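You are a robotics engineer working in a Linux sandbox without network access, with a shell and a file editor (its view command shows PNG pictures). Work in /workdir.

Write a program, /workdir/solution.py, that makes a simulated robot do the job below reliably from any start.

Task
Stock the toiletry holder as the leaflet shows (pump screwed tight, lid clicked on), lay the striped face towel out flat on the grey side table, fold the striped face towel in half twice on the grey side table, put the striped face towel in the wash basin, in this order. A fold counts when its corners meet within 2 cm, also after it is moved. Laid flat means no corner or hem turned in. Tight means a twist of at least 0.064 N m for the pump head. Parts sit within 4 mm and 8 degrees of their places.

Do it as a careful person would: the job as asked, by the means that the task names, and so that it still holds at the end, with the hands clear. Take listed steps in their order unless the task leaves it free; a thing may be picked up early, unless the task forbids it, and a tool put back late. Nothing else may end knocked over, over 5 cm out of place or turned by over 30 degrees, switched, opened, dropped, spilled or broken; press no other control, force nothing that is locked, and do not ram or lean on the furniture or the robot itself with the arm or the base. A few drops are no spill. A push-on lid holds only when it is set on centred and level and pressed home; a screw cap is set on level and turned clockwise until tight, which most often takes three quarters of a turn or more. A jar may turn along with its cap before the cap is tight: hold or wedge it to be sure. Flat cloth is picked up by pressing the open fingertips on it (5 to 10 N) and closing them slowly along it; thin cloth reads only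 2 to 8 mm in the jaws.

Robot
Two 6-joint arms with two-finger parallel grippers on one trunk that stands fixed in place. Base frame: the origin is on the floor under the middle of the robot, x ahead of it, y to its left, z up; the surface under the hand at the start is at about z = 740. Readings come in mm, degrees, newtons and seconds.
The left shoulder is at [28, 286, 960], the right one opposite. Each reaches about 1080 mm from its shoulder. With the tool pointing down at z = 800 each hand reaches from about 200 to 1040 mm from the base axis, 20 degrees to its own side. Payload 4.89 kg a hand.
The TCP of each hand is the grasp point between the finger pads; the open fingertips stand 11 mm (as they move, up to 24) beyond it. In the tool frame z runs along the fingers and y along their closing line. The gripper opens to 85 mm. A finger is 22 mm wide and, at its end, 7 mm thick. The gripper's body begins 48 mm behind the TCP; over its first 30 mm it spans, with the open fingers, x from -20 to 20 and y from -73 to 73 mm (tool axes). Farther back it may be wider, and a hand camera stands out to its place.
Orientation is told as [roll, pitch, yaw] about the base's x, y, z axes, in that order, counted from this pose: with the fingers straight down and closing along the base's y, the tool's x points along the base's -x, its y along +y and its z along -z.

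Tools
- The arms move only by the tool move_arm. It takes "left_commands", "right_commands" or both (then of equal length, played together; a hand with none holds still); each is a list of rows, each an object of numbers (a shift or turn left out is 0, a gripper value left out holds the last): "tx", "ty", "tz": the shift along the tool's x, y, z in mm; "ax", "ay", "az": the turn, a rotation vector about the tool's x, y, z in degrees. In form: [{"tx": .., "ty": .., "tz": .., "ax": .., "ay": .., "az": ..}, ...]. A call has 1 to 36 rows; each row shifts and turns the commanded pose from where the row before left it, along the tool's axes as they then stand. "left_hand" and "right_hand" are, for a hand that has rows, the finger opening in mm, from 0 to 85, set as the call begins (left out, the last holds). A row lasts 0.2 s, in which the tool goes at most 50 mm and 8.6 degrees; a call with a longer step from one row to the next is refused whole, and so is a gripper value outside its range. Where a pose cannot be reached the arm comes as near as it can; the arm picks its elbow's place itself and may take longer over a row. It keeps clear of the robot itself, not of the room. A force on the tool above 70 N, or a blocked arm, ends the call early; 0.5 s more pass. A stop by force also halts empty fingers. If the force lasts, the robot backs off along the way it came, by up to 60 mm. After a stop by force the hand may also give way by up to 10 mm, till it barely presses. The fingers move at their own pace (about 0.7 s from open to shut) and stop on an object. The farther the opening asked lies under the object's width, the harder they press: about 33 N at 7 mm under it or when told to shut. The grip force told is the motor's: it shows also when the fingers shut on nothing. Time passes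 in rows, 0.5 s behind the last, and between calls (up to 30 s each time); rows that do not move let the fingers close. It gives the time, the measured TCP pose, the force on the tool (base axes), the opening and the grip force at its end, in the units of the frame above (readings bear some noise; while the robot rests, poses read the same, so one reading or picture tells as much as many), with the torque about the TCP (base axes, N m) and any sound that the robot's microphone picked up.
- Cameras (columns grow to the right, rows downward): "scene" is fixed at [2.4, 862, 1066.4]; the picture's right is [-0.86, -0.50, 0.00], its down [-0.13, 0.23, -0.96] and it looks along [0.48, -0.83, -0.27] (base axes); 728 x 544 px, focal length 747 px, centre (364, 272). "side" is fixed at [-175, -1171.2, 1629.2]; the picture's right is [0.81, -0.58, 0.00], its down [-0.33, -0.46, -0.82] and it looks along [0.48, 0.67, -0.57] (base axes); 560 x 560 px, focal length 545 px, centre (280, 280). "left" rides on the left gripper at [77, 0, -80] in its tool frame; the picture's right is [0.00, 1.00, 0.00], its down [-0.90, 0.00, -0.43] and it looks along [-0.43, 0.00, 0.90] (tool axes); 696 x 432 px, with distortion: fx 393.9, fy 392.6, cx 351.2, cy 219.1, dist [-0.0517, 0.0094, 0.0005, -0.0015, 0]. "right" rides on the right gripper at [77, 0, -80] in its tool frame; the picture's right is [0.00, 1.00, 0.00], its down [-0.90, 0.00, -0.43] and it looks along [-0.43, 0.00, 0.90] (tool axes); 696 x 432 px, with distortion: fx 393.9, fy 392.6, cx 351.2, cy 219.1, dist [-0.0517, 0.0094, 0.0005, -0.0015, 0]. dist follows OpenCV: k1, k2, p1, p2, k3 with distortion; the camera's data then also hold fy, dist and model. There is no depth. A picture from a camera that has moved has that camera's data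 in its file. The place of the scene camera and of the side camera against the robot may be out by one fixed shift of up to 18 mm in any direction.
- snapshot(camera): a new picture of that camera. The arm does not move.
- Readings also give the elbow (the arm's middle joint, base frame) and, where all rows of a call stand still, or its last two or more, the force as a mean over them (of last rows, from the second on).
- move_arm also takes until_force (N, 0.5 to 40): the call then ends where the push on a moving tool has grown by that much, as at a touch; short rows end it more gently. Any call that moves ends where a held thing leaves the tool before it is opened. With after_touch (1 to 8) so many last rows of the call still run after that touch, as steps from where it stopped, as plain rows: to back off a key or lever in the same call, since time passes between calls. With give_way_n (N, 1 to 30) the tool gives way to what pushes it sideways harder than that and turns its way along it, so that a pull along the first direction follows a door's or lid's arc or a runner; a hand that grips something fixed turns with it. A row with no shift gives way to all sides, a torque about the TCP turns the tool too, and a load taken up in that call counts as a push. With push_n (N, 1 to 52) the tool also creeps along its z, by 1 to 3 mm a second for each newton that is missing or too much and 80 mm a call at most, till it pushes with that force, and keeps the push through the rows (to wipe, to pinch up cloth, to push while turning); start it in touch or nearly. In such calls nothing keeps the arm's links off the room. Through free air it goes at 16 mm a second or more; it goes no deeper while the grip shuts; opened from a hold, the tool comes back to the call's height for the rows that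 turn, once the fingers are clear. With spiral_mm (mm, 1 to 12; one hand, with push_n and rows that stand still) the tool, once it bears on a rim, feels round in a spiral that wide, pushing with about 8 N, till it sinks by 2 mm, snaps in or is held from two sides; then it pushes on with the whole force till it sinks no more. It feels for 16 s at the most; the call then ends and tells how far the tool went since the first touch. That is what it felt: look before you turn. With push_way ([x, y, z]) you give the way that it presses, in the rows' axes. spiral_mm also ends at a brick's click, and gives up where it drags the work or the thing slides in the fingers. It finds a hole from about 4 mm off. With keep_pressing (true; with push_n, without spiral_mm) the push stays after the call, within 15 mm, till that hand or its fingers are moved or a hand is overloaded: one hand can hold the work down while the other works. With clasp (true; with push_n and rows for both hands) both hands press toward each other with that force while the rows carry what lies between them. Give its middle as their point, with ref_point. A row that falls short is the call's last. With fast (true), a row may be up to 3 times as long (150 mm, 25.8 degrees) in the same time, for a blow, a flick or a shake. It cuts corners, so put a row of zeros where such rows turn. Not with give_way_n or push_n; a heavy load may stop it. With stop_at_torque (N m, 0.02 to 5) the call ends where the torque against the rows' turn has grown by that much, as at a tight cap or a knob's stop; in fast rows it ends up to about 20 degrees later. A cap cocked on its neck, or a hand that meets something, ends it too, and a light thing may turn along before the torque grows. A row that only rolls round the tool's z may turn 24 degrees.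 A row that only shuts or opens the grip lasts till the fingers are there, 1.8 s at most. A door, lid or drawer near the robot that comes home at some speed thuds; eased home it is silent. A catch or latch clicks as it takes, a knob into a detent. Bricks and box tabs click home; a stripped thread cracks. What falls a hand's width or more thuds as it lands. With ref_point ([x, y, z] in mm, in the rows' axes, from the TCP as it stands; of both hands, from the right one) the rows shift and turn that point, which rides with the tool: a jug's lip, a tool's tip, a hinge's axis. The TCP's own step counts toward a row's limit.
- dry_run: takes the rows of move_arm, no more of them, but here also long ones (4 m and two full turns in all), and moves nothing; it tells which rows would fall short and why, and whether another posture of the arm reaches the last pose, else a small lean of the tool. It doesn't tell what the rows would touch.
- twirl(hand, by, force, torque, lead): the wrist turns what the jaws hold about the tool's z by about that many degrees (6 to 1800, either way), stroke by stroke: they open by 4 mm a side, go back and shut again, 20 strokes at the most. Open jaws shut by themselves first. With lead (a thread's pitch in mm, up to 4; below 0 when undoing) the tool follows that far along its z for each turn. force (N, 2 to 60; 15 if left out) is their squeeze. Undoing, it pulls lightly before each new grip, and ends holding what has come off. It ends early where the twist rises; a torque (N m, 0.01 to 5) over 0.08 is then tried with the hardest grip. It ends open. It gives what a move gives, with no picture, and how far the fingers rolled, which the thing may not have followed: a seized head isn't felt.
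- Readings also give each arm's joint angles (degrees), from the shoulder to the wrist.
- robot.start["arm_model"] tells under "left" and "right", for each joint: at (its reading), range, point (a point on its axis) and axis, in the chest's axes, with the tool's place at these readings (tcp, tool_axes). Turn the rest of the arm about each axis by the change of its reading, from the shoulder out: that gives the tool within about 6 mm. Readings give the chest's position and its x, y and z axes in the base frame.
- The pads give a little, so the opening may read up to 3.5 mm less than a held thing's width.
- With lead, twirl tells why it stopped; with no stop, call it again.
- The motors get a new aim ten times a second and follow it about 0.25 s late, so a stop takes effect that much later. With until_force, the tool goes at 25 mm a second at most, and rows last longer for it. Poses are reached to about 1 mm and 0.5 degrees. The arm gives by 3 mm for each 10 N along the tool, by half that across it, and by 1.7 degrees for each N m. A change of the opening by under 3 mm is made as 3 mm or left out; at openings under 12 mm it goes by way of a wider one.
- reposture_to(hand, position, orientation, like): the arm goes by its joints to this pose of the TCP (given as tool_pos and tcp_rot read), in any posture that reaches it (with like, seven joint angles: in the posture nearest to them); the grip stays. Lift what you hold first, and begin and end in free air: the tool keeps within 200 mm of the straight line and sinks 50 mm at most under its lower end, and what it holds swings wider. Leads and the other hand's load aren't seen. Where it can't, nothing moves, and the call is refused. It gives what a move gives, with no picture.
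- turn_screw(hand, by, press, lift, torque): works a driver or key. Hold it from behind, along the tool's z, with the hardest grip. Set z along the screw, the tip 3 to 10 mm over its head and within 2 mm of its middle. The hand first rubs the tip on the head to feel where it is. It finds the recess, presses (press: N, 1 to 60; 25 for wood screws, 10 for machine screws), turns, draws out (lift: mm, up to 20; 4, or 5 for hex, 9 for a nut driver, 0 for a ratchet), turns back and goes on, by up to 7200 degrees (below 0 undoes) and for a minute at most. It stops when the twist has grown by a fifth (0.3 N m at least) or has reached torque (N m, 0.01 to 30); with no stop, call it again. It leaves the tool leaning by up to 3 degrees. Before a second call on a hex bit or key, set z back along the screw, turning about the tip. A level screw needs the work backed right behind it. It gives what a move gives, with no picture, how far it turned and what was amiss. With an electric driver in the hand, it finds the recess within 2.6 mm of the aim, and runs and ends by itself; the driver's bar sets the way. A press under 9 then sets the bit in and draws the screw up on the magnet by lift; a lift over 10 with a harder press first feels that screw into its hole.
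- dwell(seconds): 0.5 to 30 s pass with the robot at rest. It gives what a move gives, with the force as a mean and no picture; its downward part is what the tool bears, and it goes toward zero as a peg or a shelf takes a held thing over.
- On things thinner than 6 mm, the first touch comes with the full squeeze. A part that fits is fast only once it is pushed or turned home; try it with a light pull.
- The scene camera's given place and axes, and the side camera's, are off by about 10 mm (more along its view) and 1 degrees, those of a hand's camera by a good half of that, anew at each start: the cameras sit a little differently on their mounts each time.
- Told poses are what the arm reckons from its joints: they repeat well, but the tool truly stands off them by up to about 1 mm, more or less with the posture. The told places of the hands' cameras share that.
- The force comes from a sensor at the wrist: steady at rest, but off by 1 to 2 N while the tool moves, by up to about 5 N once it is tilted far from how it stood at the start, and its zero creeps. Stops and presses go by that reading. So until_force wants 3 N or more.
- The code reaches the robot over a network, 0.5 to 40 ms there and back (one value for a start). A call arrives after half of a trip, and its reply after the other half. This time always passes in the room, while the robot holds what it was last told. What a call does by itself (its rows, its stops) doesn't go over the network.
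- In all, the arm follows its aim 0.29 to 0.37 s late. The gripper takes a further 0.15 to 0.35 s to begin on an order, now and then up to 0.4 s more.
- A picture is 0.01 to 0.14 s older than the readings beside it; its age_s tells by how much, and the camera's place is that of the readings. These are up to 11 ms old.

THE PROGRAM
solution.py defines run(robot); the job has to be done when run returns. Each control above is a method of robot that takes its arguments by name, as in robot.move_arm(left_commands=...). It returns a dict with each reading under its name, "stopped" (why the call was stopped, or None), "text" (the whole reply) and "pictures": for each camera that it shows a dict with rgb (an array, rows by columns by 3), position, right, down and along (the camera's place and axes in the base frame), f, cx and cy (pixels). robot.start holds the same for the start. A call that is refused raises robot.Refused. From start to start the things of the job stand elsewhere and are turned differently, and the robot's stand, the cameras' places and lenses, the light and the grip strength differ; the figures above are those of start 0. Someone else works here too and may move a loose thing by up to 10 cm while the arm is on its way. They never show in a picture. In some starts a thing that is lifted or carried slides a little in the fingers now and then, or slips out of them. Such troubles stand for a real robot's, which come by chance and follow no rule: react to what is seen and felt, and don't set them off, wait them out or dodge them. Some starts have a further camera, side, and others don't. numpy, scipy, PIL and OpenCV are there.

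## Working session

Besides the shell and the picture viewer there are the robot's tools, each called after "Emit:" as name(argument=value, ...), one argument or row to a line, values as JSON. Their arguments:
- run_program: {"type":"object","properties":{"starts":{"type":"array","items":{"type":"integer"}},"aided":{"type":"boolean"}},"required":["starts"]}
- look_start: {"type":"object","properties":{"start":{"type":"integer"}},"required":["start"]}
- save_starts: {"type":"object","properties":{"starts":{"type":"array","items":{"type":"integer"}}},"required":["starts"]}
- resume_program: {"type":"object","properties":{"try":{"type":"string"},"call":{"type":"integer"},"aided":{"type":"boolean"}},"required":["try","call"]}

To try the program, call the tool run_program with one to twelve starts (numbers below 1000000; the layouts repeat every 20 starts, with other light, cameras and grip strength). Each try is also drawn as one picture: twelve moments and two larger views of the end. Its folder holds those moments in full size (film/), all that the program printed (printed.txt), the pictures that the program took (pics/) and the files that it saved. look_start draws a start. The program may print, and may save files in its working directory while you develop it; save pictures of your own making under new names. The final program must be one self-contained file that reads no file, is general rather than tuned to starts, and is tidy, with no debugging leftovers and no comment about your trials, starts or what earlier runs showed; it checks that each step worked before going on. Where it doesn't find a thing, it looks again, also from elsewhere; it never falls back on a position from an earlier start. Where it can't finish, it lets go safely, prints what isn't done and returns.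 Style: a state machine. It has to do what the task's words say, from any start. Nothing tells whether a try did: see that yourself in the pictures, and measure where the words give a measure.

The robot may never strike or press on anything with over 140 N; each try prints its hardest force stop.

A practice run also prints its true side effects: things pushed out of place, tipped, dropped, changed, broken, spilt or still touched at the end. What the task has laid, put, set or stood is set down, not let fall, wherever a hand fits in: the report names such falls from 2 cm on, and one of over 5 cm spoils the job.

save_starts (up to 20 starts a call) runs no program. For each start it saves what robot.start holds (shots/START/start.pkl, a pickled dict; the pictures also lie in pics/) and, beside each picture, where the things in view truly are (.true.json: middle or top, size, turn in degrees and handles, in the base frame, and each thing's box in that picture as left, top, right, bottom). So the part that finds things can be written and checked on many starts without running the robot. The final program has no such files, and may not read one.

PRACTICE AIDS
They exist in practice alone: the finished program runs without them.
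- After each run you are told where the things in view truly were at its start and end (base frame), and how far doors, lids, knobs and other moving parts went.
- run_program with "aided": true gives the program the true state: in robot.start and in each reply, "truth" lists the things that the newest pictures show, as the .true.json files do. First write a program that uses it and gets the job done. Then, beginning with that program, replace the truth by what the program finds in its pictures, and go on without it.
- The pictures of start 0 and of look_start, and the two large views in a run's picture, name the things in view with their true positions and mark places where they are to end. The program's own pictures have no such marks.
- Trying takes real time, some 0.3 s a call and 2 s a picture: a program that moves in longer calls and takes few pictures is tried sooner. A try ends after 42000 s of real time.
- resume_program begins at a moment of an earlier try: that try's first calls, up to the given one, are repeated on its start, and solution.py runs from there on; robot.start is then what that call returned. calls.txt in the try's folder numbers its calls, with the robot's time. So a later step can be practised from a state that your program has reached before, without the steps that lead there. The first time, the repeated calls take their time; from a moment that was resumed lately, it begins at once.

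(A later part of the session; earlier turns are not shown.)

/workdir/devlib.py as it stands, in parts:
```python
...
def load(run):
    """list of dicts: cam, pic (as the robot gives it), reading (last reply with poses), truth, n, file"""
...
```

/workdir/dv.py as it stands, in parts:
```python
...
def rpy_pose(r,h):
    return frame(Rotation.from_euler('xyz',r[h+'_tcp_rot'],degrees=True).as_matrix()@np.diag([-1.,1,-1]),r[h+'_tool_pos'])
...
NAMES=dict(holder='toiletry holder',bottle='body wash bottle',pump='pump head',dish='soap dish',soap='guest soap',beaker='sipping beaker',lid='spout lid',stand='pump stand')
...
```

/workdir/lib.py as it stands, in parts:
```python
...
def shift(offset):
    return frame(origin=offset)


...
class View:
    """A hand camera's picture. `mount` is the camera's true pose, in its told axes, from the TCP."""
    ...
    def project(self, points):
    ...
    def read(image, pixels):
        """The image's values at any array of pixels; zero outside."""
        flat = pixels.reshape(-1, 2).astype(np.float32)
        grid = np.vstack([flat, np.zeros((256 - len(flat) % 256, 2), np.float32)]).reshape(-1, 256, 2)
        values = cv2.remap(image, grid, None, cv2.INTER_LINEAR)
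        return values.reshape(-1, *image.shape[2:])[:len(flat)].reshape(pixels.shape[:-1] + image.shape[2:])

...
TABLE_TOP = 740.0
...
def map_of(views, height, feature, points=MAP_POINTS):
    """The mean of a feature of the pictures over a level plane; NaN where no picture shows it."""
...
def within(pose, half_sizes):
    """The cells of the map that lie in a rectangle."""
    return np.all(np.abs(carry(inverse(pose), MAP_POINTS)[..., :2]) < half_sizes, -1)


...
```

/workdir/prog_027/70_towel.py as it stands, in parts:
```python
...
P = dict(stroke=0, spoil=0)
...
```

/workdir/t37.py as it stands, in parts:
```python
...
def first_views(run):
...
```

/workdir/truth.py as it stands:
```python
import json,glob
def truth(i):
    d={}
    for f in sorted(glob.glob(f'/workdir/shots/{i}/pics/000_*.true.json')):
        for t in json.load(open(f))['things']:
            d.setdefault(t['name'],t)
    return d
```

View /workdir/v/flat.png

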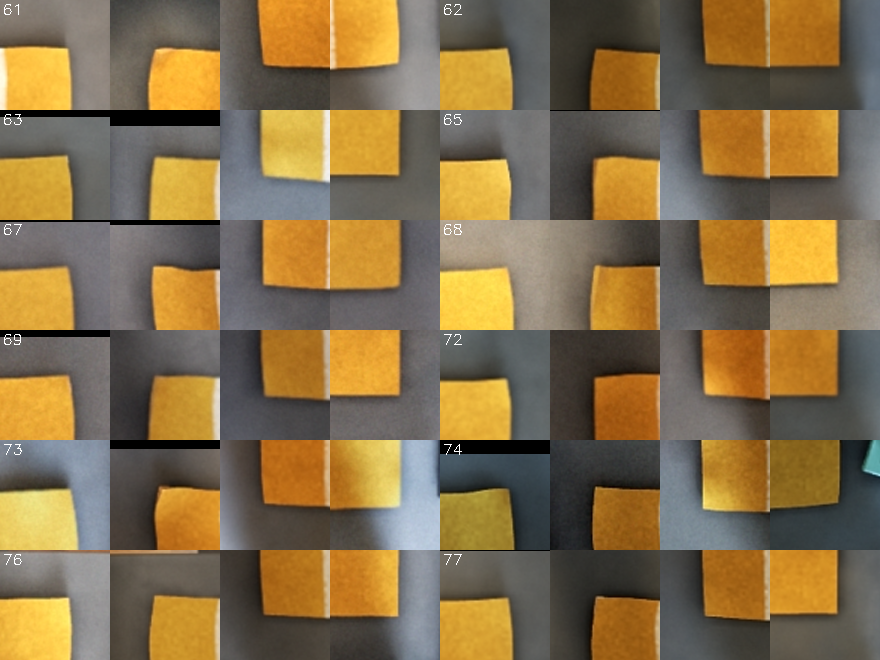

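```bash
cd /workdir; cat prog/25_parts.py | sed -n 1,200p; grep -n "def colour_mask" -A8 prog/20_vision.py; sed -n 1,75p prog/20_vision.py
```

```text
# ---------------------------------------------------------------------------------------------
# The things of the job, and finding them
# ---------------------------------------------------------------------------------------------

TABLE_TOP = 740.0
BOARD_TOP = 746.0
FRAME_TOP = 761.0  # where a part lies that has come down on the holder

SHAPES = {
    'holder': Shape(block(220, 96, 0, 8), block(47.2, 47.2, 8, 35, x=-80, wall=2.7),
                    block(59, 87, 8, 14, x=-5, wall=2.5), drum(55, 8, 29.7, x=74, wall=2.5), step=3.5),
    'bottle': Shape(block(39.5, 39.5, 0, 69.5, corner=3.4, soft=3.4), drum(20.8, 69.5, 82.6, wall=2.5), step=2),
    'pump': Shape(drum(5.4, -33, 14), drum(29, 0, 18, wall=2.5), drum(28, 14, 18), drum(8.5, 18, 26.5),
                  drum(18, 26.5, 35.5), block(7.5, 21.7, 28, 34.5, y=-10.85), step=1.5),
    'dish': Shape(block(52, 80, 0, 18, wall=3), block(46, 74, 0, 12)),
    'soap': Shape(block(42, 68, 0, 22, corner=6.5, soft=6.5), step=2),
    'beaker': Shape(drum(47.3, 0, 70.2, wall=3), drum(41.2, 0, 3)),
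    'lid': Shape(drum(54.7, 0, 10.8), drum(14, 10.8, 30.2, soft=2.4), drum(4.5, 29, 30.3), step=2),
    'stand': Shape(drum(42, 0, 4), drum(17.8, 4, 49.5, wall=3.2), step=2),
    'leaflet': Shape(block(80, 470, -20, 290, x=36)),
    'board': Shape(block(320, 240, -6, 0), step=8),
    'basin': Shape(block(320, 210, 0, 50, corner=30, wall=3), step=6),
}

NOZZLE = Shape(block(7.5, 12, 28, 34.5, y=-15.7), step=1.5)

# Ranges of hue (0 to 180), saturation and brightness, in the order in which the things are sought.
COLOURS = {
    'holder': [((55, 25, 70), (92, 165, 255))],
    'beaker': [((96, 90, 30), (120, 255, 255))],
    'soap': [((140, 14, 150), (180, 150, 255)), ((0, 30, 120), (6, 150, 255))],
    'lid': [((5, 140, 130), (26, 255, 255))],
    'dish': [((0, 0, 180), (180, 45, 255))],
    'bottle': [((13, 35, 125), (40, 110, 255)), ((13, 20, 170), (40, 35, 255)), ((0, 0, 215), (180, 30, 255))],
    'pump': [((0, 0, 180), (180, 45, 255)), ((0, 10, 150), (25, 65, 255))],
}

# The least share of a thing's edges that has to be found in a survey.
LEAST_SHARE = {'holder': 0.3, 'bottle': 0.38, 'pump': 0.24, 'dish': 0.35, 'soap': 0.42, 'beaker': 0.35, 'lid': 0.38}

# The tilts at which a thing can come to rest.
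RESTING_TILTS = {'holder': (0,), 'beaker': (0, 0, 12, 90), 'soap': (0,), 'lid': (0, 12), 'dish': (0,),
                 'bottle': (0, 0, 15, 35, 90), 'pump': (0, 90, 107)}


def colour_mask(view, ranges):
    hsv = cv2.cvtColor(cv2.GaussianBlur(view.rgb, (0, 0), 0.8), cv2.COLOR_RGB2HSV)
    mask = np.max([cv2.inRange(hsv, low, high) for low, high in ranges], 0)
    return cv2.morphologyEx(mask, cv2.MORPH_CLOSE, np.ones((7, 7))) > 0


class Finder:
    """Finds things near a place from several views: first by their colour, then by their edges."""

    CELL = 3.0

    def __init__(self, views, centre, reach):
        self.views = views
        self.corner = vec(centre[0] - reach, centre[1] - reach, TABLE_TOP - 6)
        counts = (int(2 * reach / self.CELL),) * 2 + (48,)
        self.points = (self.corner + self.CELL * np.moveaxis(np.indices(counts), 0, -1)).astype(np.float32)
        self.pixels = []
        for view in views:
            column, row = np.moveaxis(np.clip(view.project(self.points).round(), 0, view.size - 1), -1, 0)
            self.pixels.append((row * view.size[0] + column).astype(np.int32))
        self.seen = sum(view.clear.ravel()[pixels] for view, pixels in zip(views, self.pixels))

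    def votes(self, name, others, floor):
        """For each cell, how well the views agree that it has the thing's colour."""
        hits = sum((colour_mask(view, COLOURS[name]) * view.clear).ravel()[pixels]
                   for view, pixels in zip(self.views, self.pixels))
        votes = (hits / np.maximum(self.seen, 2).astype(np.float32)) ** 2
        likely = np.nonzero(votes > 0.1)
        for shape, pose in others:
            local = carry(inverse(pose), self.points[likely])
            inside = np.all((local > shape.low - (2, 2, 12)) & (local < shape.high + (2, 2, 12)), 1)
            if floor > BOARD_TOP and shape.high[2] < 40:
                inside[inside] = shape.distance(local[inside]) < 2
            votes[tuple(index[inside] for index in likely)] = 0
        return votes

    def blobs(self, shape, votes, floor):
        """Places where a patch of about the shape's size has its colour."""
        size = np.mean(shape.high[:2] - shape.low[:2]) / self.CELL
        low = int((floor - self.corner[2]) / self.CELL)
        flat = cv2.GaussianBlur(votes[:, :, low:low + 3 + int(0.6 * shape.high[2] / self.CELL)].mean(2), (0, 0), size / 4)
        lead = flat - cv2.GaussianBlur(flat, (0, 0), size * 0.7)
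        peaks = np.argwhere((lead == cv2.dilate(lead, np.ones((int(size / 2) * 2 + 1,) * 2))) & (lead > 0.02))
        return [self.points[i, j, low] for i, j in sorted(peaks, key=lambda peak: -lead[tuple(peak)])[:7]]

    def guesses(self, name, votes, blob):
        """Poses near a blob that put the thing's surface on its colour and its surroundings off it."""
        shape, random = SHAPES[name], np.random.default_rng(1)
        skin, halo = shape.shell(-0.5, 110) - shape.middle, shape.shell(9, 70) - shape.middle

        def merit(turns, middles):
            points = np.vstack([skin, halo]) @ turns.transpose(0, 2, 1) + middles[:, None]
            cells = np.clip(((points - self.corner) / self.CELL + 0.5).astype(int), 0, np.array(votes.shape) - 1)
            found = votes[cells[..., 0], cells[..., 1], cells[..., 2]]
            foot = points[:, :len(skin), 2].min(1)
            return (found[:, :len(skin)].mean(1) - 0.7 * found[:, len(skin):].mean(1)
                    - 0.03 * np.maximum(TABLE_TOP - foot, 0) - 0.01 * np.maximum(foot - blob[2] - 3, 0))

        angles = random.uniform(0, 360, (1200 * len(RESTING_TILTS[name]), 3))
        angles[:, 1] = random.choice(RESTING_TILTS[name], len(angles))
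        turns = Rotation.from_euler('ZYZ', angles, degrees=True).as_matrix()
        middles = blob + random.normal(0, norm(shape.high - shape.low) / 9, (len(angles), 3))
        middles[:, 2] = blob[2] - (turns[:, 2] @ skin.T).min(1)
        merits = merit(turns, middles)
        best = np.argsort(-merits)[:40]
        turns, middles, merits = turns[best], middles[best], merits[best]
        sway = vec(1, 1, 1) if max(RESTING_TILTS[name]) > 20 else vec(0.2, 0.2, 1)
        for size in np.geomspace(6, 1, 70):
            nudges = Rotation.from_rotvec(random.normal(0, 1.5 * size, (len(best), 3)) * sway, degrees=True)
            new_turns, new_middles = nudges.as_matrix() @ turns, middles + random.normal(0, size / 2, middles.shape)
            new_merits = merit(new_turns, new_middles)
            gain = new_merits > merits
            turns[gain], middles[gain], merits[gain] = new_turns[gain], new_middles[gain], new_merits[gain]
        guesses = []
        for k in np.argsort(-merits):
            pose = frame(turns[k], middles[k]) @ shift(-shape.middle)
            if len(guesses) < 6 and all(shape.distance(carry(inverse(other) @ pose, skin + shape.middle)).max() > 5
                                        for _, other in guesses):
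                guesses.append((merits[k], pose))
        return guesses

    def find(self, name, others, floor=BOARD_TOP):
        """The pose of a thing that rests at about that level, and the share of its edges that were found."""
        shape, votes = SHAPES[name], self.votes(name, others, floor)
        best, best_share = None, 0.0
        guesses = [self.guesses(name, votes, blob) for blob in self.blobs(shape, votes, floor)]
        for merit, guess in sorted(itertools.chain(*guesses), key=lambda guess: -guess[0]):
            if best_share > 0.52 or merit < 0.15:
                break
            for half in (0, 180) if name == 'holder' else (0,):
                pose, share = fit(shape, guess @ turn(half * Z), self.views, others, spans=(12, 6, 3, 2))
                in_sight = sum(View.read(view.clear, view.project(carry(pose, shape.middle))) for view in self.views)
                if share > best_share and in_sight > 1 and carry(pose, shape.shell(0, 200))[:, 2].min() > TABLE_TOP - 8:
                    best, best_share = pose, share
        if best is None:
            return None, 0.0
        if name == 'pump':
            best = turn_nozzle(best, self.views, others)
        starts = [best]
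        if best_share < 0.52:
            level = frame(turn(heading(best[:3, 0]) * Z)[:3, :3], carry(best, shape.middle)) @ shift(-shape.middle)
            starts += [shift(height * Z) @ pose for pose in (best, level) for height in (-9, -6, -3, 0, 4)]
        return max((fit(shape, start, self.views, others, spans=(4, 2, 2)) for start in starts), key=share_of)


def turn_nozzle(pump, views, others):
    """The pump's pose, rolled about its axis to where the pictures show its nozzle."""
    def support(pose):
        bodies, total = Bodies([(SHAPES['pump'], pose), *others]), 0.0
        for view in views:
            _, offsets, strengths = edge_samples(NOZZLE, pose, view, bodies, 3)
            total += np.sum((strengths * np.exp(-0.5 * (offsets / 1.5) ** 2)).max(1) - 0.35)
        return total

    return max((pump @ turn(roll * Z) for roll in range(0, 360, 8)), key=support)


# ---------------------------------------------------------------------------------------------
# Pictures, and fitting shapes to their edges
# ---------------------------------------------------------------------------------------------

OUT_OF_SIGHT = -1.0  # in place of the share of a thing's edges that were found


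class View:
    """A hand camera's picture. `mount` is the camera's true pose, in its told axes, from the TCP."""

    def __init__(self, picture, tool, opening, mount=None):
        self.rgb = np.ascontiguousarray(picture['rgb'], np.uint8)
        self.focal = vec(picture['f'], picture.get('fy', picture['f']))
        self.centre = vec(picture['cx'], picture['cy'])
        self.lens = np.array(picture.get('dist', np.zeros(5)), float)
        self.told = frame(np.transpose([picture[k] for k in ('right', 'down', 'along')]), place_of(tool))
        self.mount = shift(carry(inverse(self.told), picture['position'])) if mount is None else mount
        self.tool, self.opening = tool, opening
        self.size = vec(*self.rgb.shape[1::-1])

    @property
    def pose(self):
        return self.told @ self.mount

    @property
    def eye(self):
        return place_of(self.pose)

    def project(self, points):
        local = carry(inverse(self.pose), points)
        x, y = (np.clip(local[..., k] / np.maximum(local[..., 2], 1), -1.5, 1.5) for k in (0, 1))
        k1, k2, p1, p2, k3 = self.lens
        r2 = x * x + y * y
        gain = 1 + r2 * (k1 + r2 * (k2 + r2 * k3))
        return self.centre + self.focal * np.stack([x * gain + 2 * p1 * x * y + p2 * (r2 + 2 * x * x),
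                                                    y * gain + 2 * p2 * x * y + p1 * (r2 + 2 * y * y)], -1)

    def rays(self, pixels):
        """Directions of sight in the camera's axes."""
        matrix = np.array([[self.focal[0], 0, self.centre[0]], [0, self.focal[1], self.centre[1]], Z])
        flat = cv2.undistortPoints(np.asarray(pixels, float).reshape(-1, 1, 2), matrix, self.lens)[:, 0]
        return np.column_stack([flat, np.ones(len(flat))])

    def on_level(self, pixels, height):
        rays = self.rays(pixels) @ self.pose[:3, :3].T
        return self.eye + rays * (height - self.eye[2]) / np.minimum(rays[:, 2:], -1e-3)

    def clear(self):
        """The pixels that the camera's own fingers and the picture's border leave free."""
        mask = np.zeros(self.rgb.shape[:2], np.uint8)
        mask[3:-3, 3:-3] = 1
        signs = np.array(list(itertools.product((-1, 1), repeat=3)))
        for prism in hand_shape(self.opening, camera=False).prisms[2:]:
            corners = self.project(carry(self.tool, prism[:3] + signs * (prism[3:6] + 1.0)))
            cv2.fillConvexPoly(mask, cv2.convexHull(corners.round().astype(np.int32)), 0)
        return mask

    def blank(self, points):
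        """Takes a thing's convex outline out of the free pixels."""
        local = carry(inverse(self.pose), points)
        ahead = points[np.abs(local[:, :2]).max(1) < 1.5 * local[:, 2]]
        if len(ahead) > 2:
            cv2.fillConvexPoly(self.clear, cv2.convexHull(self.project(ahead).round().astype(np.int32)), 0)

    def features(self):
        """The rays to the picture's distinct spots, and the marks by which they are known again."""
        grey, free = cv2.cvtColor(self.rgb, cv2.COLOR_RGB2GRAY), cv2.erode(self.clear, np.ones((15, 15)))
        spots, marks = cv2.SIFT_create(1500, contrastThreshold=0.02).detectAndCompute(grey, free)
        return self.rays(np.array([spot.pt for spot in spots]) - 0.25), marks

    def slopes(self):
```

Emit:
save_starts(
  starts=[1000,1001,1002,1003,1004,1005,1006,1007,1008,1009,1010,1011,1012,1013,1014,1015,1016,1017,1018,1019],
)

```text
shots/1000: start.pkl, pics/000_scene.true.json, pics/000_right.true.json, pics/000_left.true.json, pics/000_side.true.json
shots/1001: start.pkl, pics/000_scene.true.json, pics/000_right.true.json, pics/000_left.true.json, pics/000_side.true.json
shots/1002: start.pkl, pics/000_scene.true.json, pics/000_right.true.json, pics/000_left.true.json, pics/000_side.true.json
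shots/1003: start.pkl, pics/000_scene.true.json, pics/000_right.true.json, pics/000_left.true.json, pics/000_side.true.json
shots/1004: start.pkl, pics/000_scene.true.json, pics/000_right.true.json, pics/000_left.true.json, pics/000_side.true.json
shots/1005: start.pkl, pics/000_scene.true.json, pics/000_right.true.json, pics/000_left.true.json, pics/000_side.true.json
shots/1006: start.pkl, pics/000_scene.true.json, pics/000_right.true.json, pics/000_left.true.json, pics/000_side.true.json
shots/1007: start.pkl, pics/000_scene.true.json, pics/000_right.true.json, pics/000_left.true.json, pics/000_side.true.json
shots/1008: start.pkl, pics/000_scene.true.json, pics/000_right.true.json, pics/000_left.true.json, pics/000_side.true.json
shots/1009: start.pkl, pics/000_scene.true.json, pics/000_right.true.json, pics/000_left.true.json, pics/000_side.true.json
shots/1010: start.pkl, pics/000_scene.true.json, pics/000_right.true.json, pics/000_left.true.json, pics/000_side.true.json
shots/1011: start.pkl, pics/000_scene.true.json, pics/000_right.true.json, pics/000_left.true.json, pics/000_side.true.json
shots/1012: start.pkl, pics/000_scene.true.json, pics/000_right.true.json, pics/000_left.true.json, pics/000_side.true.json
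shots/1013: start.pkl, pics/000_scene.true.json, pics/000_right.true.json, pics/000_left.true.json, pics/000_side.true.json
shots/1014: start.pkl, pics/000_scene.true.json, pics/000_right.true.json, pics/000_left.true.json, pics/000_side.true.json
shots/1015: start.pkl, pics/000_scene.true.json, pics/000_right.true.json, pics/000_left.true.json, pics/000_side.true.json
shots/1016: start.pkl, pics/000_scene.true.json, pics/000_right.true.json, pics/000_left.true.json, pics/000_side.true.json
shots/1017: start.pkl, pics/000_scene.true.json, pics/000_right.true.json, pics/000_left.true.json, pics/000_side.true.json
shots/1018: start.pkl, pics/000_scene.true.json, pics/000_right.true.json, pics/000_left.true.json, pics/000_side.true.json
shots/1019: start.pkl, pics/000_scene.true.json, pics/000_right.true.json, pics/000_left.true.json, pics/000_side.true.json
```

```bash
cd /workdir; export OMP_NUM_THREADS=1 OPENBLAS_NUM_THREADS=1; cat > t43.py <<'E'
from t37 import *
from dv import NAMES
def stats(rgb,T):
    hsv=cv2.cvtColor(rgb,cv2.COLOR_RGB2HSV)
    out={}
    b=T.get('striped face towel')
    if b:
        l,t,r,bo=[int(x) for x in b['box']];p=rgb[max(t,0):bo,max(l,0):r].reshape(-1,3).astype(float);h=hsv[max(t,0):bo,max(l,0):r].reshape(-1,3)
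        m=(h[:,0]>10)&(h[:,0]<40)&(h[:,1]>110)&(h[:,2]>50)
        if m.sum()>1500:
            p=p[m];out['rg']=np.percentile(p[:,0]/p[:,1],[2,50]).round(2);out['y']=np.percentile((p[:,1]-p[:,2])/(p[:,0]+20),[2,50]).round(2)
    return out
rows=[]
for s in list(range(20))+list(range(1000,1020)):
    for cam in('left','right'):
        rgb=cv2.imread(f'shots/{s}/pics/000_{cam}.png')[:,:,::-1].copy()
        J=json.load(open(f'shots/{s}/pics/000_{cam}.true.json'));T={t['name']:t for t in J['things']}
        for t in T.values(): t['box']=t.get('box') or t.get('box_px') or [v for k,v in t.items() if 'box' in k][0]
        o=stats(rgb,T)
        if o: rows.append((o['rg'][1],s,cam,o))
for run in sorted(glob.glob('runs/030_*')+glob.glob('runs/027_*')):
    run=run[5:];A=first_views(run);v=View(*A[1]);t=truth(int(run.split('start')[1])%20)['striped face towel']['centre']
    u=v.project(np.array(t));o=stats(v.rgb,{'striped face towel':{'box':[u[0]-70,u[1]-70,u[0]+70,u[1]+70]}})
    if o: rows.append((o['rg'][1],run,'left',o))
rows.sort(key=lambda r:r[0]);print(len(rows))
for r in rows[:10]+rows[-5:]: print(r[1:])
print(sorted(round(float(r[3]['y'][0]),2) for r in rows)[:12])
E
python t43.py
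```

```text
Traceback (most recent call last):
  File "/workdir/t43.py", line 18, in <module>
    for t in T.values(): t['box']=t.get('box') or t.get('box_px') or [v for k,v in t.items() if 'box' in k][0]
                                                                     ~~~~~~~~~~~~~~~~~~~~~~~~~~~~~~~~~~~~~~^^^
IndexError: list index out of range
```

```bash
cd /workdir; python -c "
import json;J=json.load(open('shots/1000/pics/000_left.true.json'));print({k:(v if k!='things' else v[:2]) for k,v in J.items()})" | cut -c1-1200
```

```text
{'time_s': 0.0, 'things': [{'name': 'toiletry holder', 'centre': [591.0, 197.0, 763.0], 'size': [220.0, 96.0, 35.0], 'yaw': 98.0, 'tilt': 0, 'foot_top_z': [746.0, 781.0], 'box': [282, 106, 512, 226]}, {'name': 'body wash bottle', 'centre': [424.0, 360.0, 786.0], 'size': [40.0, 40.0, 83.0], 'yaw': 135.0, 'tilt': 12, 'foot_top_z': [739.0, 832.0], 'box': [568, -5, 665, 19]}]}
```

```bash
cd /workdir; export OMP_NUM_THREADS=1 OPENBLAS_NUM_THREADS=1; sed -i "s/        for t in T.values(): t\['box'\].*/        T={k:t for k,t in T.items() if 'box' in t}/" t43.py; python t43.py
```

```text
90
(17, 'left', {'rg': array([1.08, 1.17]), 'y': array([0.23, 0.46])})
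(2, 'right', {'rg': array([1.07, 1.18]), 'y': array([0.26, 0.49])})
(9, 'left', {'rg': array([1.16, 1.25]), 'y': array([0.31, 0.45])})
(2, 'left', {'rg': array([1.11, 1.28]), 'y': array([0.26, 0.45])})
(17, 'right', {'rg': array([1.2 , 1.28]), 'y': array([0.25, 0.44])})
(1016, 'right', {'rg': array([1.18, 1.28]), 'y': array([0.28, 0.47])})
(1003, 'left', {'rg': array([1.18, 1.3 ]), 'y': array([0.26, 0.46])})
(8, 'left', {'rg': array([1.2 , 1.31]), 'y': array([0.27, 0.45])})
(11, 'right', {'rg': array([1.23, 1.31]), 'y': array([0.25, 0.42])})
(16, 'right', {'rg': array([1.2 , 1.31]), 'y': array([0.27, 0.45])})
('027_start40', 'left', {'rg': array([1.35, 1.63]), 'y': array([0.24, 0.39])})
('027_start46', 'left', {'rg': array([1.31, 1.63]), 'y': array([0.23, 0.39])})
('027_start58', 'left', {'rg': array([1.35, 1.63]), 'y': array([0.26, 0.4 ])})
(1013, 'left', {'rg': array([1.52, 1.73]), 'y': array([0.27, 0.38])})
('030_start61', 'left', {'rg': array([1.37, 1.77]), 'y': array([0.23, 0.37])})
[0.21, 0.21, 0.21, 0.21, 0.21, 0.22, 0.23, 0.23, 0.23, 0.23, 0.23, 0.23]
```

```bash
cd /workdir; export OMP_NUM_THREADS=1 OPENBLAS_NUM_THREADS=1; cat > t44.py <<'E'
from t37 import *
rows=[]
for run in sorted(glob.glob('runs/030_*')+glob.glob('runs/027_*')+glob.glob('runs/015_*')):
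    run=run[5:];A=first_views(run);V=[View(*a) for a in A]
    T=truth(int(run.split('start')[1])%20);t=np.array(T['grey side table']['top'])
    m=within(shift(t+(-130,0,0)),(190,190))
    c=[np.nanmedian(map_of(V,TABLE_TOP,lambda v:v.rgb[...,k])[m]) for k in range(3)]
    N=open(f'runs/{run}/notes.txt').read().split('== take')[0]
    import re
    rows.append((round(np.log(c[2]/c[0]),2),round(np.log(c[1]/np.sqrt(c[0]*c[2])),2),int(c[1]),run,' '.join(re.findall(r'find (\w+ [\d.]+)',N)),re.findall(r'mapped.*',N)))
for r in sorted(rows): print(*r)
E
python t44.py
```

```text
-0.66 0.07 76 030_start61 holder 0.63 beaker 0.0 soap 0.82 lid 0.72 dish 0.67 bottle 0.62 pump 0.55 beaker 0.0 beaker 0.55 ["mapped 8 ['beaker']"]
-0.58 0.16 105 015_start32 holder 0.18 holder 0.51 beaker 0.53 soap 0.82 lid 0.63 dish 0.41 bottle 0.47 pump 0.55 ["mapped 358 ['holder']"]
-0.47 0.09 87 027_start41 holder 0.66 beaker 0.66 soap 0.84 lid 0.69 dish 0.72 bottle 0.71 pump 0.58 ['mapped 8 []']
-0.47 0.1 99 027_start58 holder 0.62 beaker 0.62 soap 0.75 lid 0.71 dish 0.67 bottle 0.69 pump 0.57 ['mapped 8 []']
-0.45 0.11 74 027_start51 holder 0.6 beaker 0.58 soap 0.86 lid 0.66 dish 0.63 bottle 0.67 pump 0.57 ['mapped 8 []']
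-0.43 0.07 111 015_start35 holder 0.56 beaker 0.65 soap 0.89 lid 0.71 dish 0.71 bottle 0.57 pump 0.56 ['mapped 342 []']
-0.43 0.14 101 030_start62 holder 0.61 beaker 0.62 soap 0.86 lid 0.7 dish 0.65 bottle 0.63 pump 0.57 ['mapped 8 []']
-0.43 0.14 137 027_start59 holder 0.63 beaker 0.63 soap 0.86 lid 0.73 dish 0.73 bottle 0.72 pump 0.63 ['mapped 8 []']
-0.42 0.12 113 030_start76 holder 0.61 beaker 0.65 soap 0.88 lid 0.69 dish 0.57 bottle 0.64 pump 0.56 ['mapped 8 []']
-0.41 0.07 92 015_start25 holder 0.6 beaker 0.66 soap 0.77 lid 0.62 dish 0.64 bottle 0.58 pump 0.43 ['mapped 353 []']
-0.39 0.11 81 027_start46 holder 0.55 beaker 0.58 soap 0.86 lid 0.63 dish 0.5 bottle 0.54 pump 0.57 ['mapped 8 []']
-0.38 0.08 105 030_start73 holder 0.54 beaker 0.57 soap 0.8 lid 0.63 dish 0.47 bottle 0.5 pump 0.55 ['mapped 8 []']
-0.37 0.09 111 015_start23 holder 0.62 beaker 0.61 soap 0.9 lid 0.73 dish 0.75 bottle 0.76 pump 0.59 ['mapped 341 []']
-0.36 0.09 88 015_start27 holder 0.59 beaker 0.62 soap 0.89 lid 0.67 dish 0.69 bottle 0.6 pump 0.38 ['mapped 311 []']
-0.35 0.06 144 030_start68 holder 0.6 beaker 0.55 soap 0.9 lid 0.62 dish 0.64 bottle 0.65 pump 0.59 ['mapped 8 []']
-0.35 0.08 134 027_start44 holder 0.59 beaker 0.59 soap 0.89 lid 0.68 dish 0.57 bottle 0.51 pump 0.6 ['mapped 8 []']
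-0.35 0.09 84 015_start31 holder 0.18 holder 0.6 beaker 0.63 soap 0.92 lid 0.67 dish 0.69 bottle 0.66 pump 0.6 ["mapped 410 ['holder']"]
-0.34 0.07 94 015_start21 holder 0.61 beaker 0.62 soap 0.8 lid 0.68 dish 0.73 bottle 0.68 pump 0.53 ['mapped 237 []']
-0.33 0.05 103 015_start28 holder 0.54 beaker 0.46 soap 0.87 lid 0.58 dish 0.66 bottle 0.6 pump 0.55 ['mapped 305 []']
-0.33 0.1 93 030_start77 holder 0.65 beaker 0.62 soap 0.91 lid 0.71 dish 0.63 bottle 0.68 pump 0.47 ['mapped 8 []']
-0.3 0.05 109 027_start55 holder 0.59 beaker 0.63 soap 0.9 lid 0.74 dish 0.48 bottle 0.6 pump 0.55 ['mapped 8 []']
-0.3 0.06 121 015_start29 holder 0.55 beaker 0.6 soap 0.88 lid 0.61 dish 0.56 bottle 0.56 pump 0.56 ['mapped 367 []']
-0.3 0.09 87 015_start36 holder 0.0 holder 0.46 beaker 0.16 soap 0.6 lid 0.44 dish 0.46 bottle 0.44 pump 0.37 beaker 0.39 ["mapped 555 ['holder']"]
-0.29 0.05 62 027_start43 holder 0.58 beaker 0.59 soap 0.86 lid 0.67 dish 0.64 bottle 0.65 pump 0.55 ['mapped 8 []']
-0.29 0.08 80 027_start40 holder 0.57 beaker 0.59 soap 0.9 lid 0.67 dish 0.6 bottle 0.59 pump 0.57 ['mapped 8 []']
-0.28 0.05 101 030_start65 holder 0.63 beaker 0.66 soap 0.84 lid 0.63 dish 0.61 bottle 0.65 pump 0.42 ['mapped 8 []']
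-0.25 0.04 95 027_start50 holder 0.56 beaker 0.59 soap 0.9 lid 0.63 dish 0.5 bottle 0.59 pump 0.36 ['mapped 8 []']
-0.25 0.1 96 030_start72 holder 0.57 beaker 0.63 soap 0.9 lid 0.65 dish 0.49 bottle 0.55 pump 0.59 ['mapped 8 []']
-0.24 0.04 126 030_start69 holder 0.59 beaker 0.69 soap 0.94 lid 0.6 dish 0.62 bottle 0.61 pump 0.61 ['mapped 8 []']
-0.23 0.05 127 027_start54 holder 0.54 beaker 0.62 soap 0.91 lid 0.67 dish 0.5 bottle 0.55 pump 0.56 ['mapped 8 []']
-0.23 0.07 129 027_start53 holder 0.59 beaker 0.65 soap 0.89 lid 0.6 dish 0.54 bottle 0.61 pump 0.61 ['mapped 8 []']
-0.22 0.1 107 015_start37 holder 0.59 beaker 0.61 soap 0.95 lid 0.68 dish 0.62 bottle 0.58 pump 0.38 ['mapped 295 []']
-0.2 0.08 108 030_start63 holder 0.54 beaker 0.63 soap 0.95 lid 0.71 dish 0.53 bottle 0.62 pump 0.58 ['mapped 8 []']
-0.19 0.09 98 015_start22 holder 0.61 beaker 0.61 soap 0.87 lid 0.71 dish 0.74 bottle 0.71 pump 0.59 ['mapped 270 []']
-0.11 -0.01 101 030_start67 holder 0.56 beaker 0.59 soap 0.87 lid 0.63 dish 0.58 bottle 0.6 pump 0.54 ['mapped 8 []']
0.13 0.1 74 030_start74 holder 0.61 beaker 0.29 soap 0.89 lid 0.73 dish 0.66 bottle 0.63 pump 0.56 beaker 0.13 beaker 0.53 ["mapped 8 ['beaker']"]
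```

```bash
cd /workdir; export OMP_NUM_THREADS=1 OPENBLAS_NUM_THREADS=1; cat > t45.py <<'E'
from t37 import *
rows=[]
for run in sorted(glob.glob('runs/030_*')+glob.glob('runs/027_*')):
    run=run[5:];A=first_views(run);V=[View(*a) for a in A]
    T=truth(int(run.split('start')[1])%20);t=np.array(T['grey side table']['top'])
    cool=lambda v:np.log((v.rgb[...,2]+10.)/(v.rgb[...,0]+10.))
    plan=map_of(V,TABLE_TOP,cool)
    cast=np.nanmedian(plan[within(shift((560,0,0)),(170,350))])
    def col(name,dz):
        p=np.array(T[name]['centre'],float)+(0,0,dz);P=[]
        for v in V[3:]:
            u=v.project(p).round().astype(int)
            if View.read(v.clear,v.project(p)): P.append(v.rgb[u[1]-3:u[1]+4,u[0]-3:u[0]+4].reshape(-1,3))
        return np.median(np.vstack(P),0).astype(int).tolist()
    rc=None
    D=[d for d in devlib.load(run) if d['cam']=='right'][:4]
    if D:
        W=[View(d['pic'],rpy_pose(d['reading'],'right'),d['reading']['right_grip_width']) for d in D]
        rc=round(float(np.nanmedian(map_of(W,TABLE_TOP,cool)[within(shift((560,0,0)),(170,350))])),2)
        b=np.nanmedian(np.dstack([map_of(W,TABLE_TOP,lambda v:v.rgb[...,k]) for k in range(3)])[within(shift(T['wash basin']['centre']),(100,60))],0)
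        rc=(rc,b.astype(int).tolist(),cv2.cvtColor(b.astype(np.uint8)[None,None],cv2.COLOR_RGB2HSV)[0,0].tolist())
    rows.append((round(float(cast),2),run,'dish',col('soap dish',3),'soap',col('guest soap',11),'beaker',col('sipping beaker',0),'bottle',col('body wash bottle',0),rc))
for r in sorted(rows): print(*r)
E
python t45.py
```

```text
-0.26 027_start58 dish [184, 169, 157] soap [194, 118, 108] beaker [45, 99, 160] bottle [216, 187, 140] (-0.24, [240, 183, 163], [8, 82, 240])
-0.25 030_start61 dish [222, 210, 202] soap [235, 170, 164] beaker [113, 194, 243] bottle [232, 205, 165] (-0.19, [242, 176, 163], [5, 83, 242])
-0.24 027_start46 dish [201, 197, 196] soap [194, 124, 120] beaker [2, 2, 3] bottle [208, 185, 143] (-0.23, [172, 116, 109], [3, 93, 172])
-0.23 030_start62 dish [203, 203, 207] soap [206, 150, 158] beaker [1, 2, 9] bottle [247, 238, 214] (-0.21, [199, 146, 130], [7, 88, 199])
-0.23 030_start68 dish [212, 205, 198] soap [255, 227, 218] beaker [53, 115, 197] bottle [237, 212, 162] (-0.23, [218, 171, 159], [6, 69, 218])
-0.22 027_start51 dish [206, 203, 204] soap [215, 166, 177] beaker [2, 2, 5] bottle [212, 199, 164] (-0.28, [205, 145, 134], [5, 88, 205])
-0.21 027_start44 dish [221, 215, 210] soap [253, 212, 211] beaker [2, 3, 7] bottle [185, 185, 146] (-0.19, [186, 143, 136], [4, 69, 186])
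-0.19 027_start59 dish [205, 199, 185] soap [238, 174, 159] beaker [2, 2, 4] bottle [198, 177, 129] (-0.25, [222, 174, 152], [9, 80, 222])
-0.19 030_start76 dish [243, 242, 246] soap [250, 209, 217] beaker [113, 207, 254] bottle [254, 253, 229] (-0.26, [206, 146, 133], [5, 90, 206])
-0.18 030_start73 dish [236, 242, 251] soap [251, 235, 253] beaker [14, 29, 53] bottle [197, 167, 121] (-0.3, [246, 195, 194], [1, 54, 246])
-0.17 030_start65 dish [215, 213, 216] soap [254, 204, 211] beaker [2, 2, 8] bottle [226, 203, 165] (-0.15, [194, 141, 137], [2, 75, 194])
-0.16 030_start77 dish [172, 176, 183] soap [223, 167, 165] beaker [1, 2, 6] bottle [221, 206, 163] (-0.24, [206, 149, 138], [5, 84, 206])
-0.15 027_start41 dish [191, 182, 175] soap [210, 161, 158] beaker [53, 119, 183] bottle [207, 184, 148] (-0.14, [251, 195, 178], [7, 74, 251])
-0.15 027_start50 dish [234, 235, 241] soap [255, 227, 245] beaker [1, 3, 8] bottle [237, 221, 182] (-0.23, [187, 137, 135], [1, 71, 187])
-0.14 027_start54 dish [223, 225, 231] soap [246, 195, 203] beaker [4, 19, 40] bottle [231, 216, 183] None
-0.12 027_start55 dish [238, 242, 251] soap [255, 238, 251] beaker [2, 3, 21] bottle [236, 220, 194] (-0.19, [209, 152, 144], [4, 79, 209])
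-0.1 027_start53 dish [240, 237, 236] soap [255, 209, 214] beaker [2, 2, 7] bottle [216, 194, 140] None
-0.1 030_start69 dish [212, 205, 206] soap [255, 187, 192] beaker [4, 5, 7] bottle [240, 215, 178] (-0.08, [186, 140, 142], [179, 63, 186])
-0.08 030_start72 dish [224, 229, 232] soap [249, 204, 216] beaker [2, 3, 7] bottle [234, 223, 191] (-0.35, [219, 148, 134], [5, 99, 219])
-0.06 027_start40 dish [233, 233, 236] soap [255, 231, 242] beaker [105, 182, 231] bottle [254, 254, 248] (-0.06, [185, 136, 132], [2, 73, 185])
-0.05 027_start43 dish [165, 171, 185] soap [206, 176, 191] beaker [1, 1, 5] bottle [178, 158, 129] None
-0.02 030_start67 dish [181, 172, 181] soap [229, 179, 191] beaker [54, 121, 208] bottle [202, 181, 159] (-0.04, [209, 155, 157], [179, 66, 209])
0.0 030_start63 dish [229, 237, 245] soap [250, 233, 245] beaker [3, 5, 23] bottle [240, 236, 217] (-0.05, [211, 167, 169], [179, 53, 211])
0.18 030_start74 dish [153, 189, 217] soap [189, 165, 196] beaker [1, 2, 11] bottle [181, 193, 169] (-0.09, [174, 123, 122], [1, 76, 174])
```

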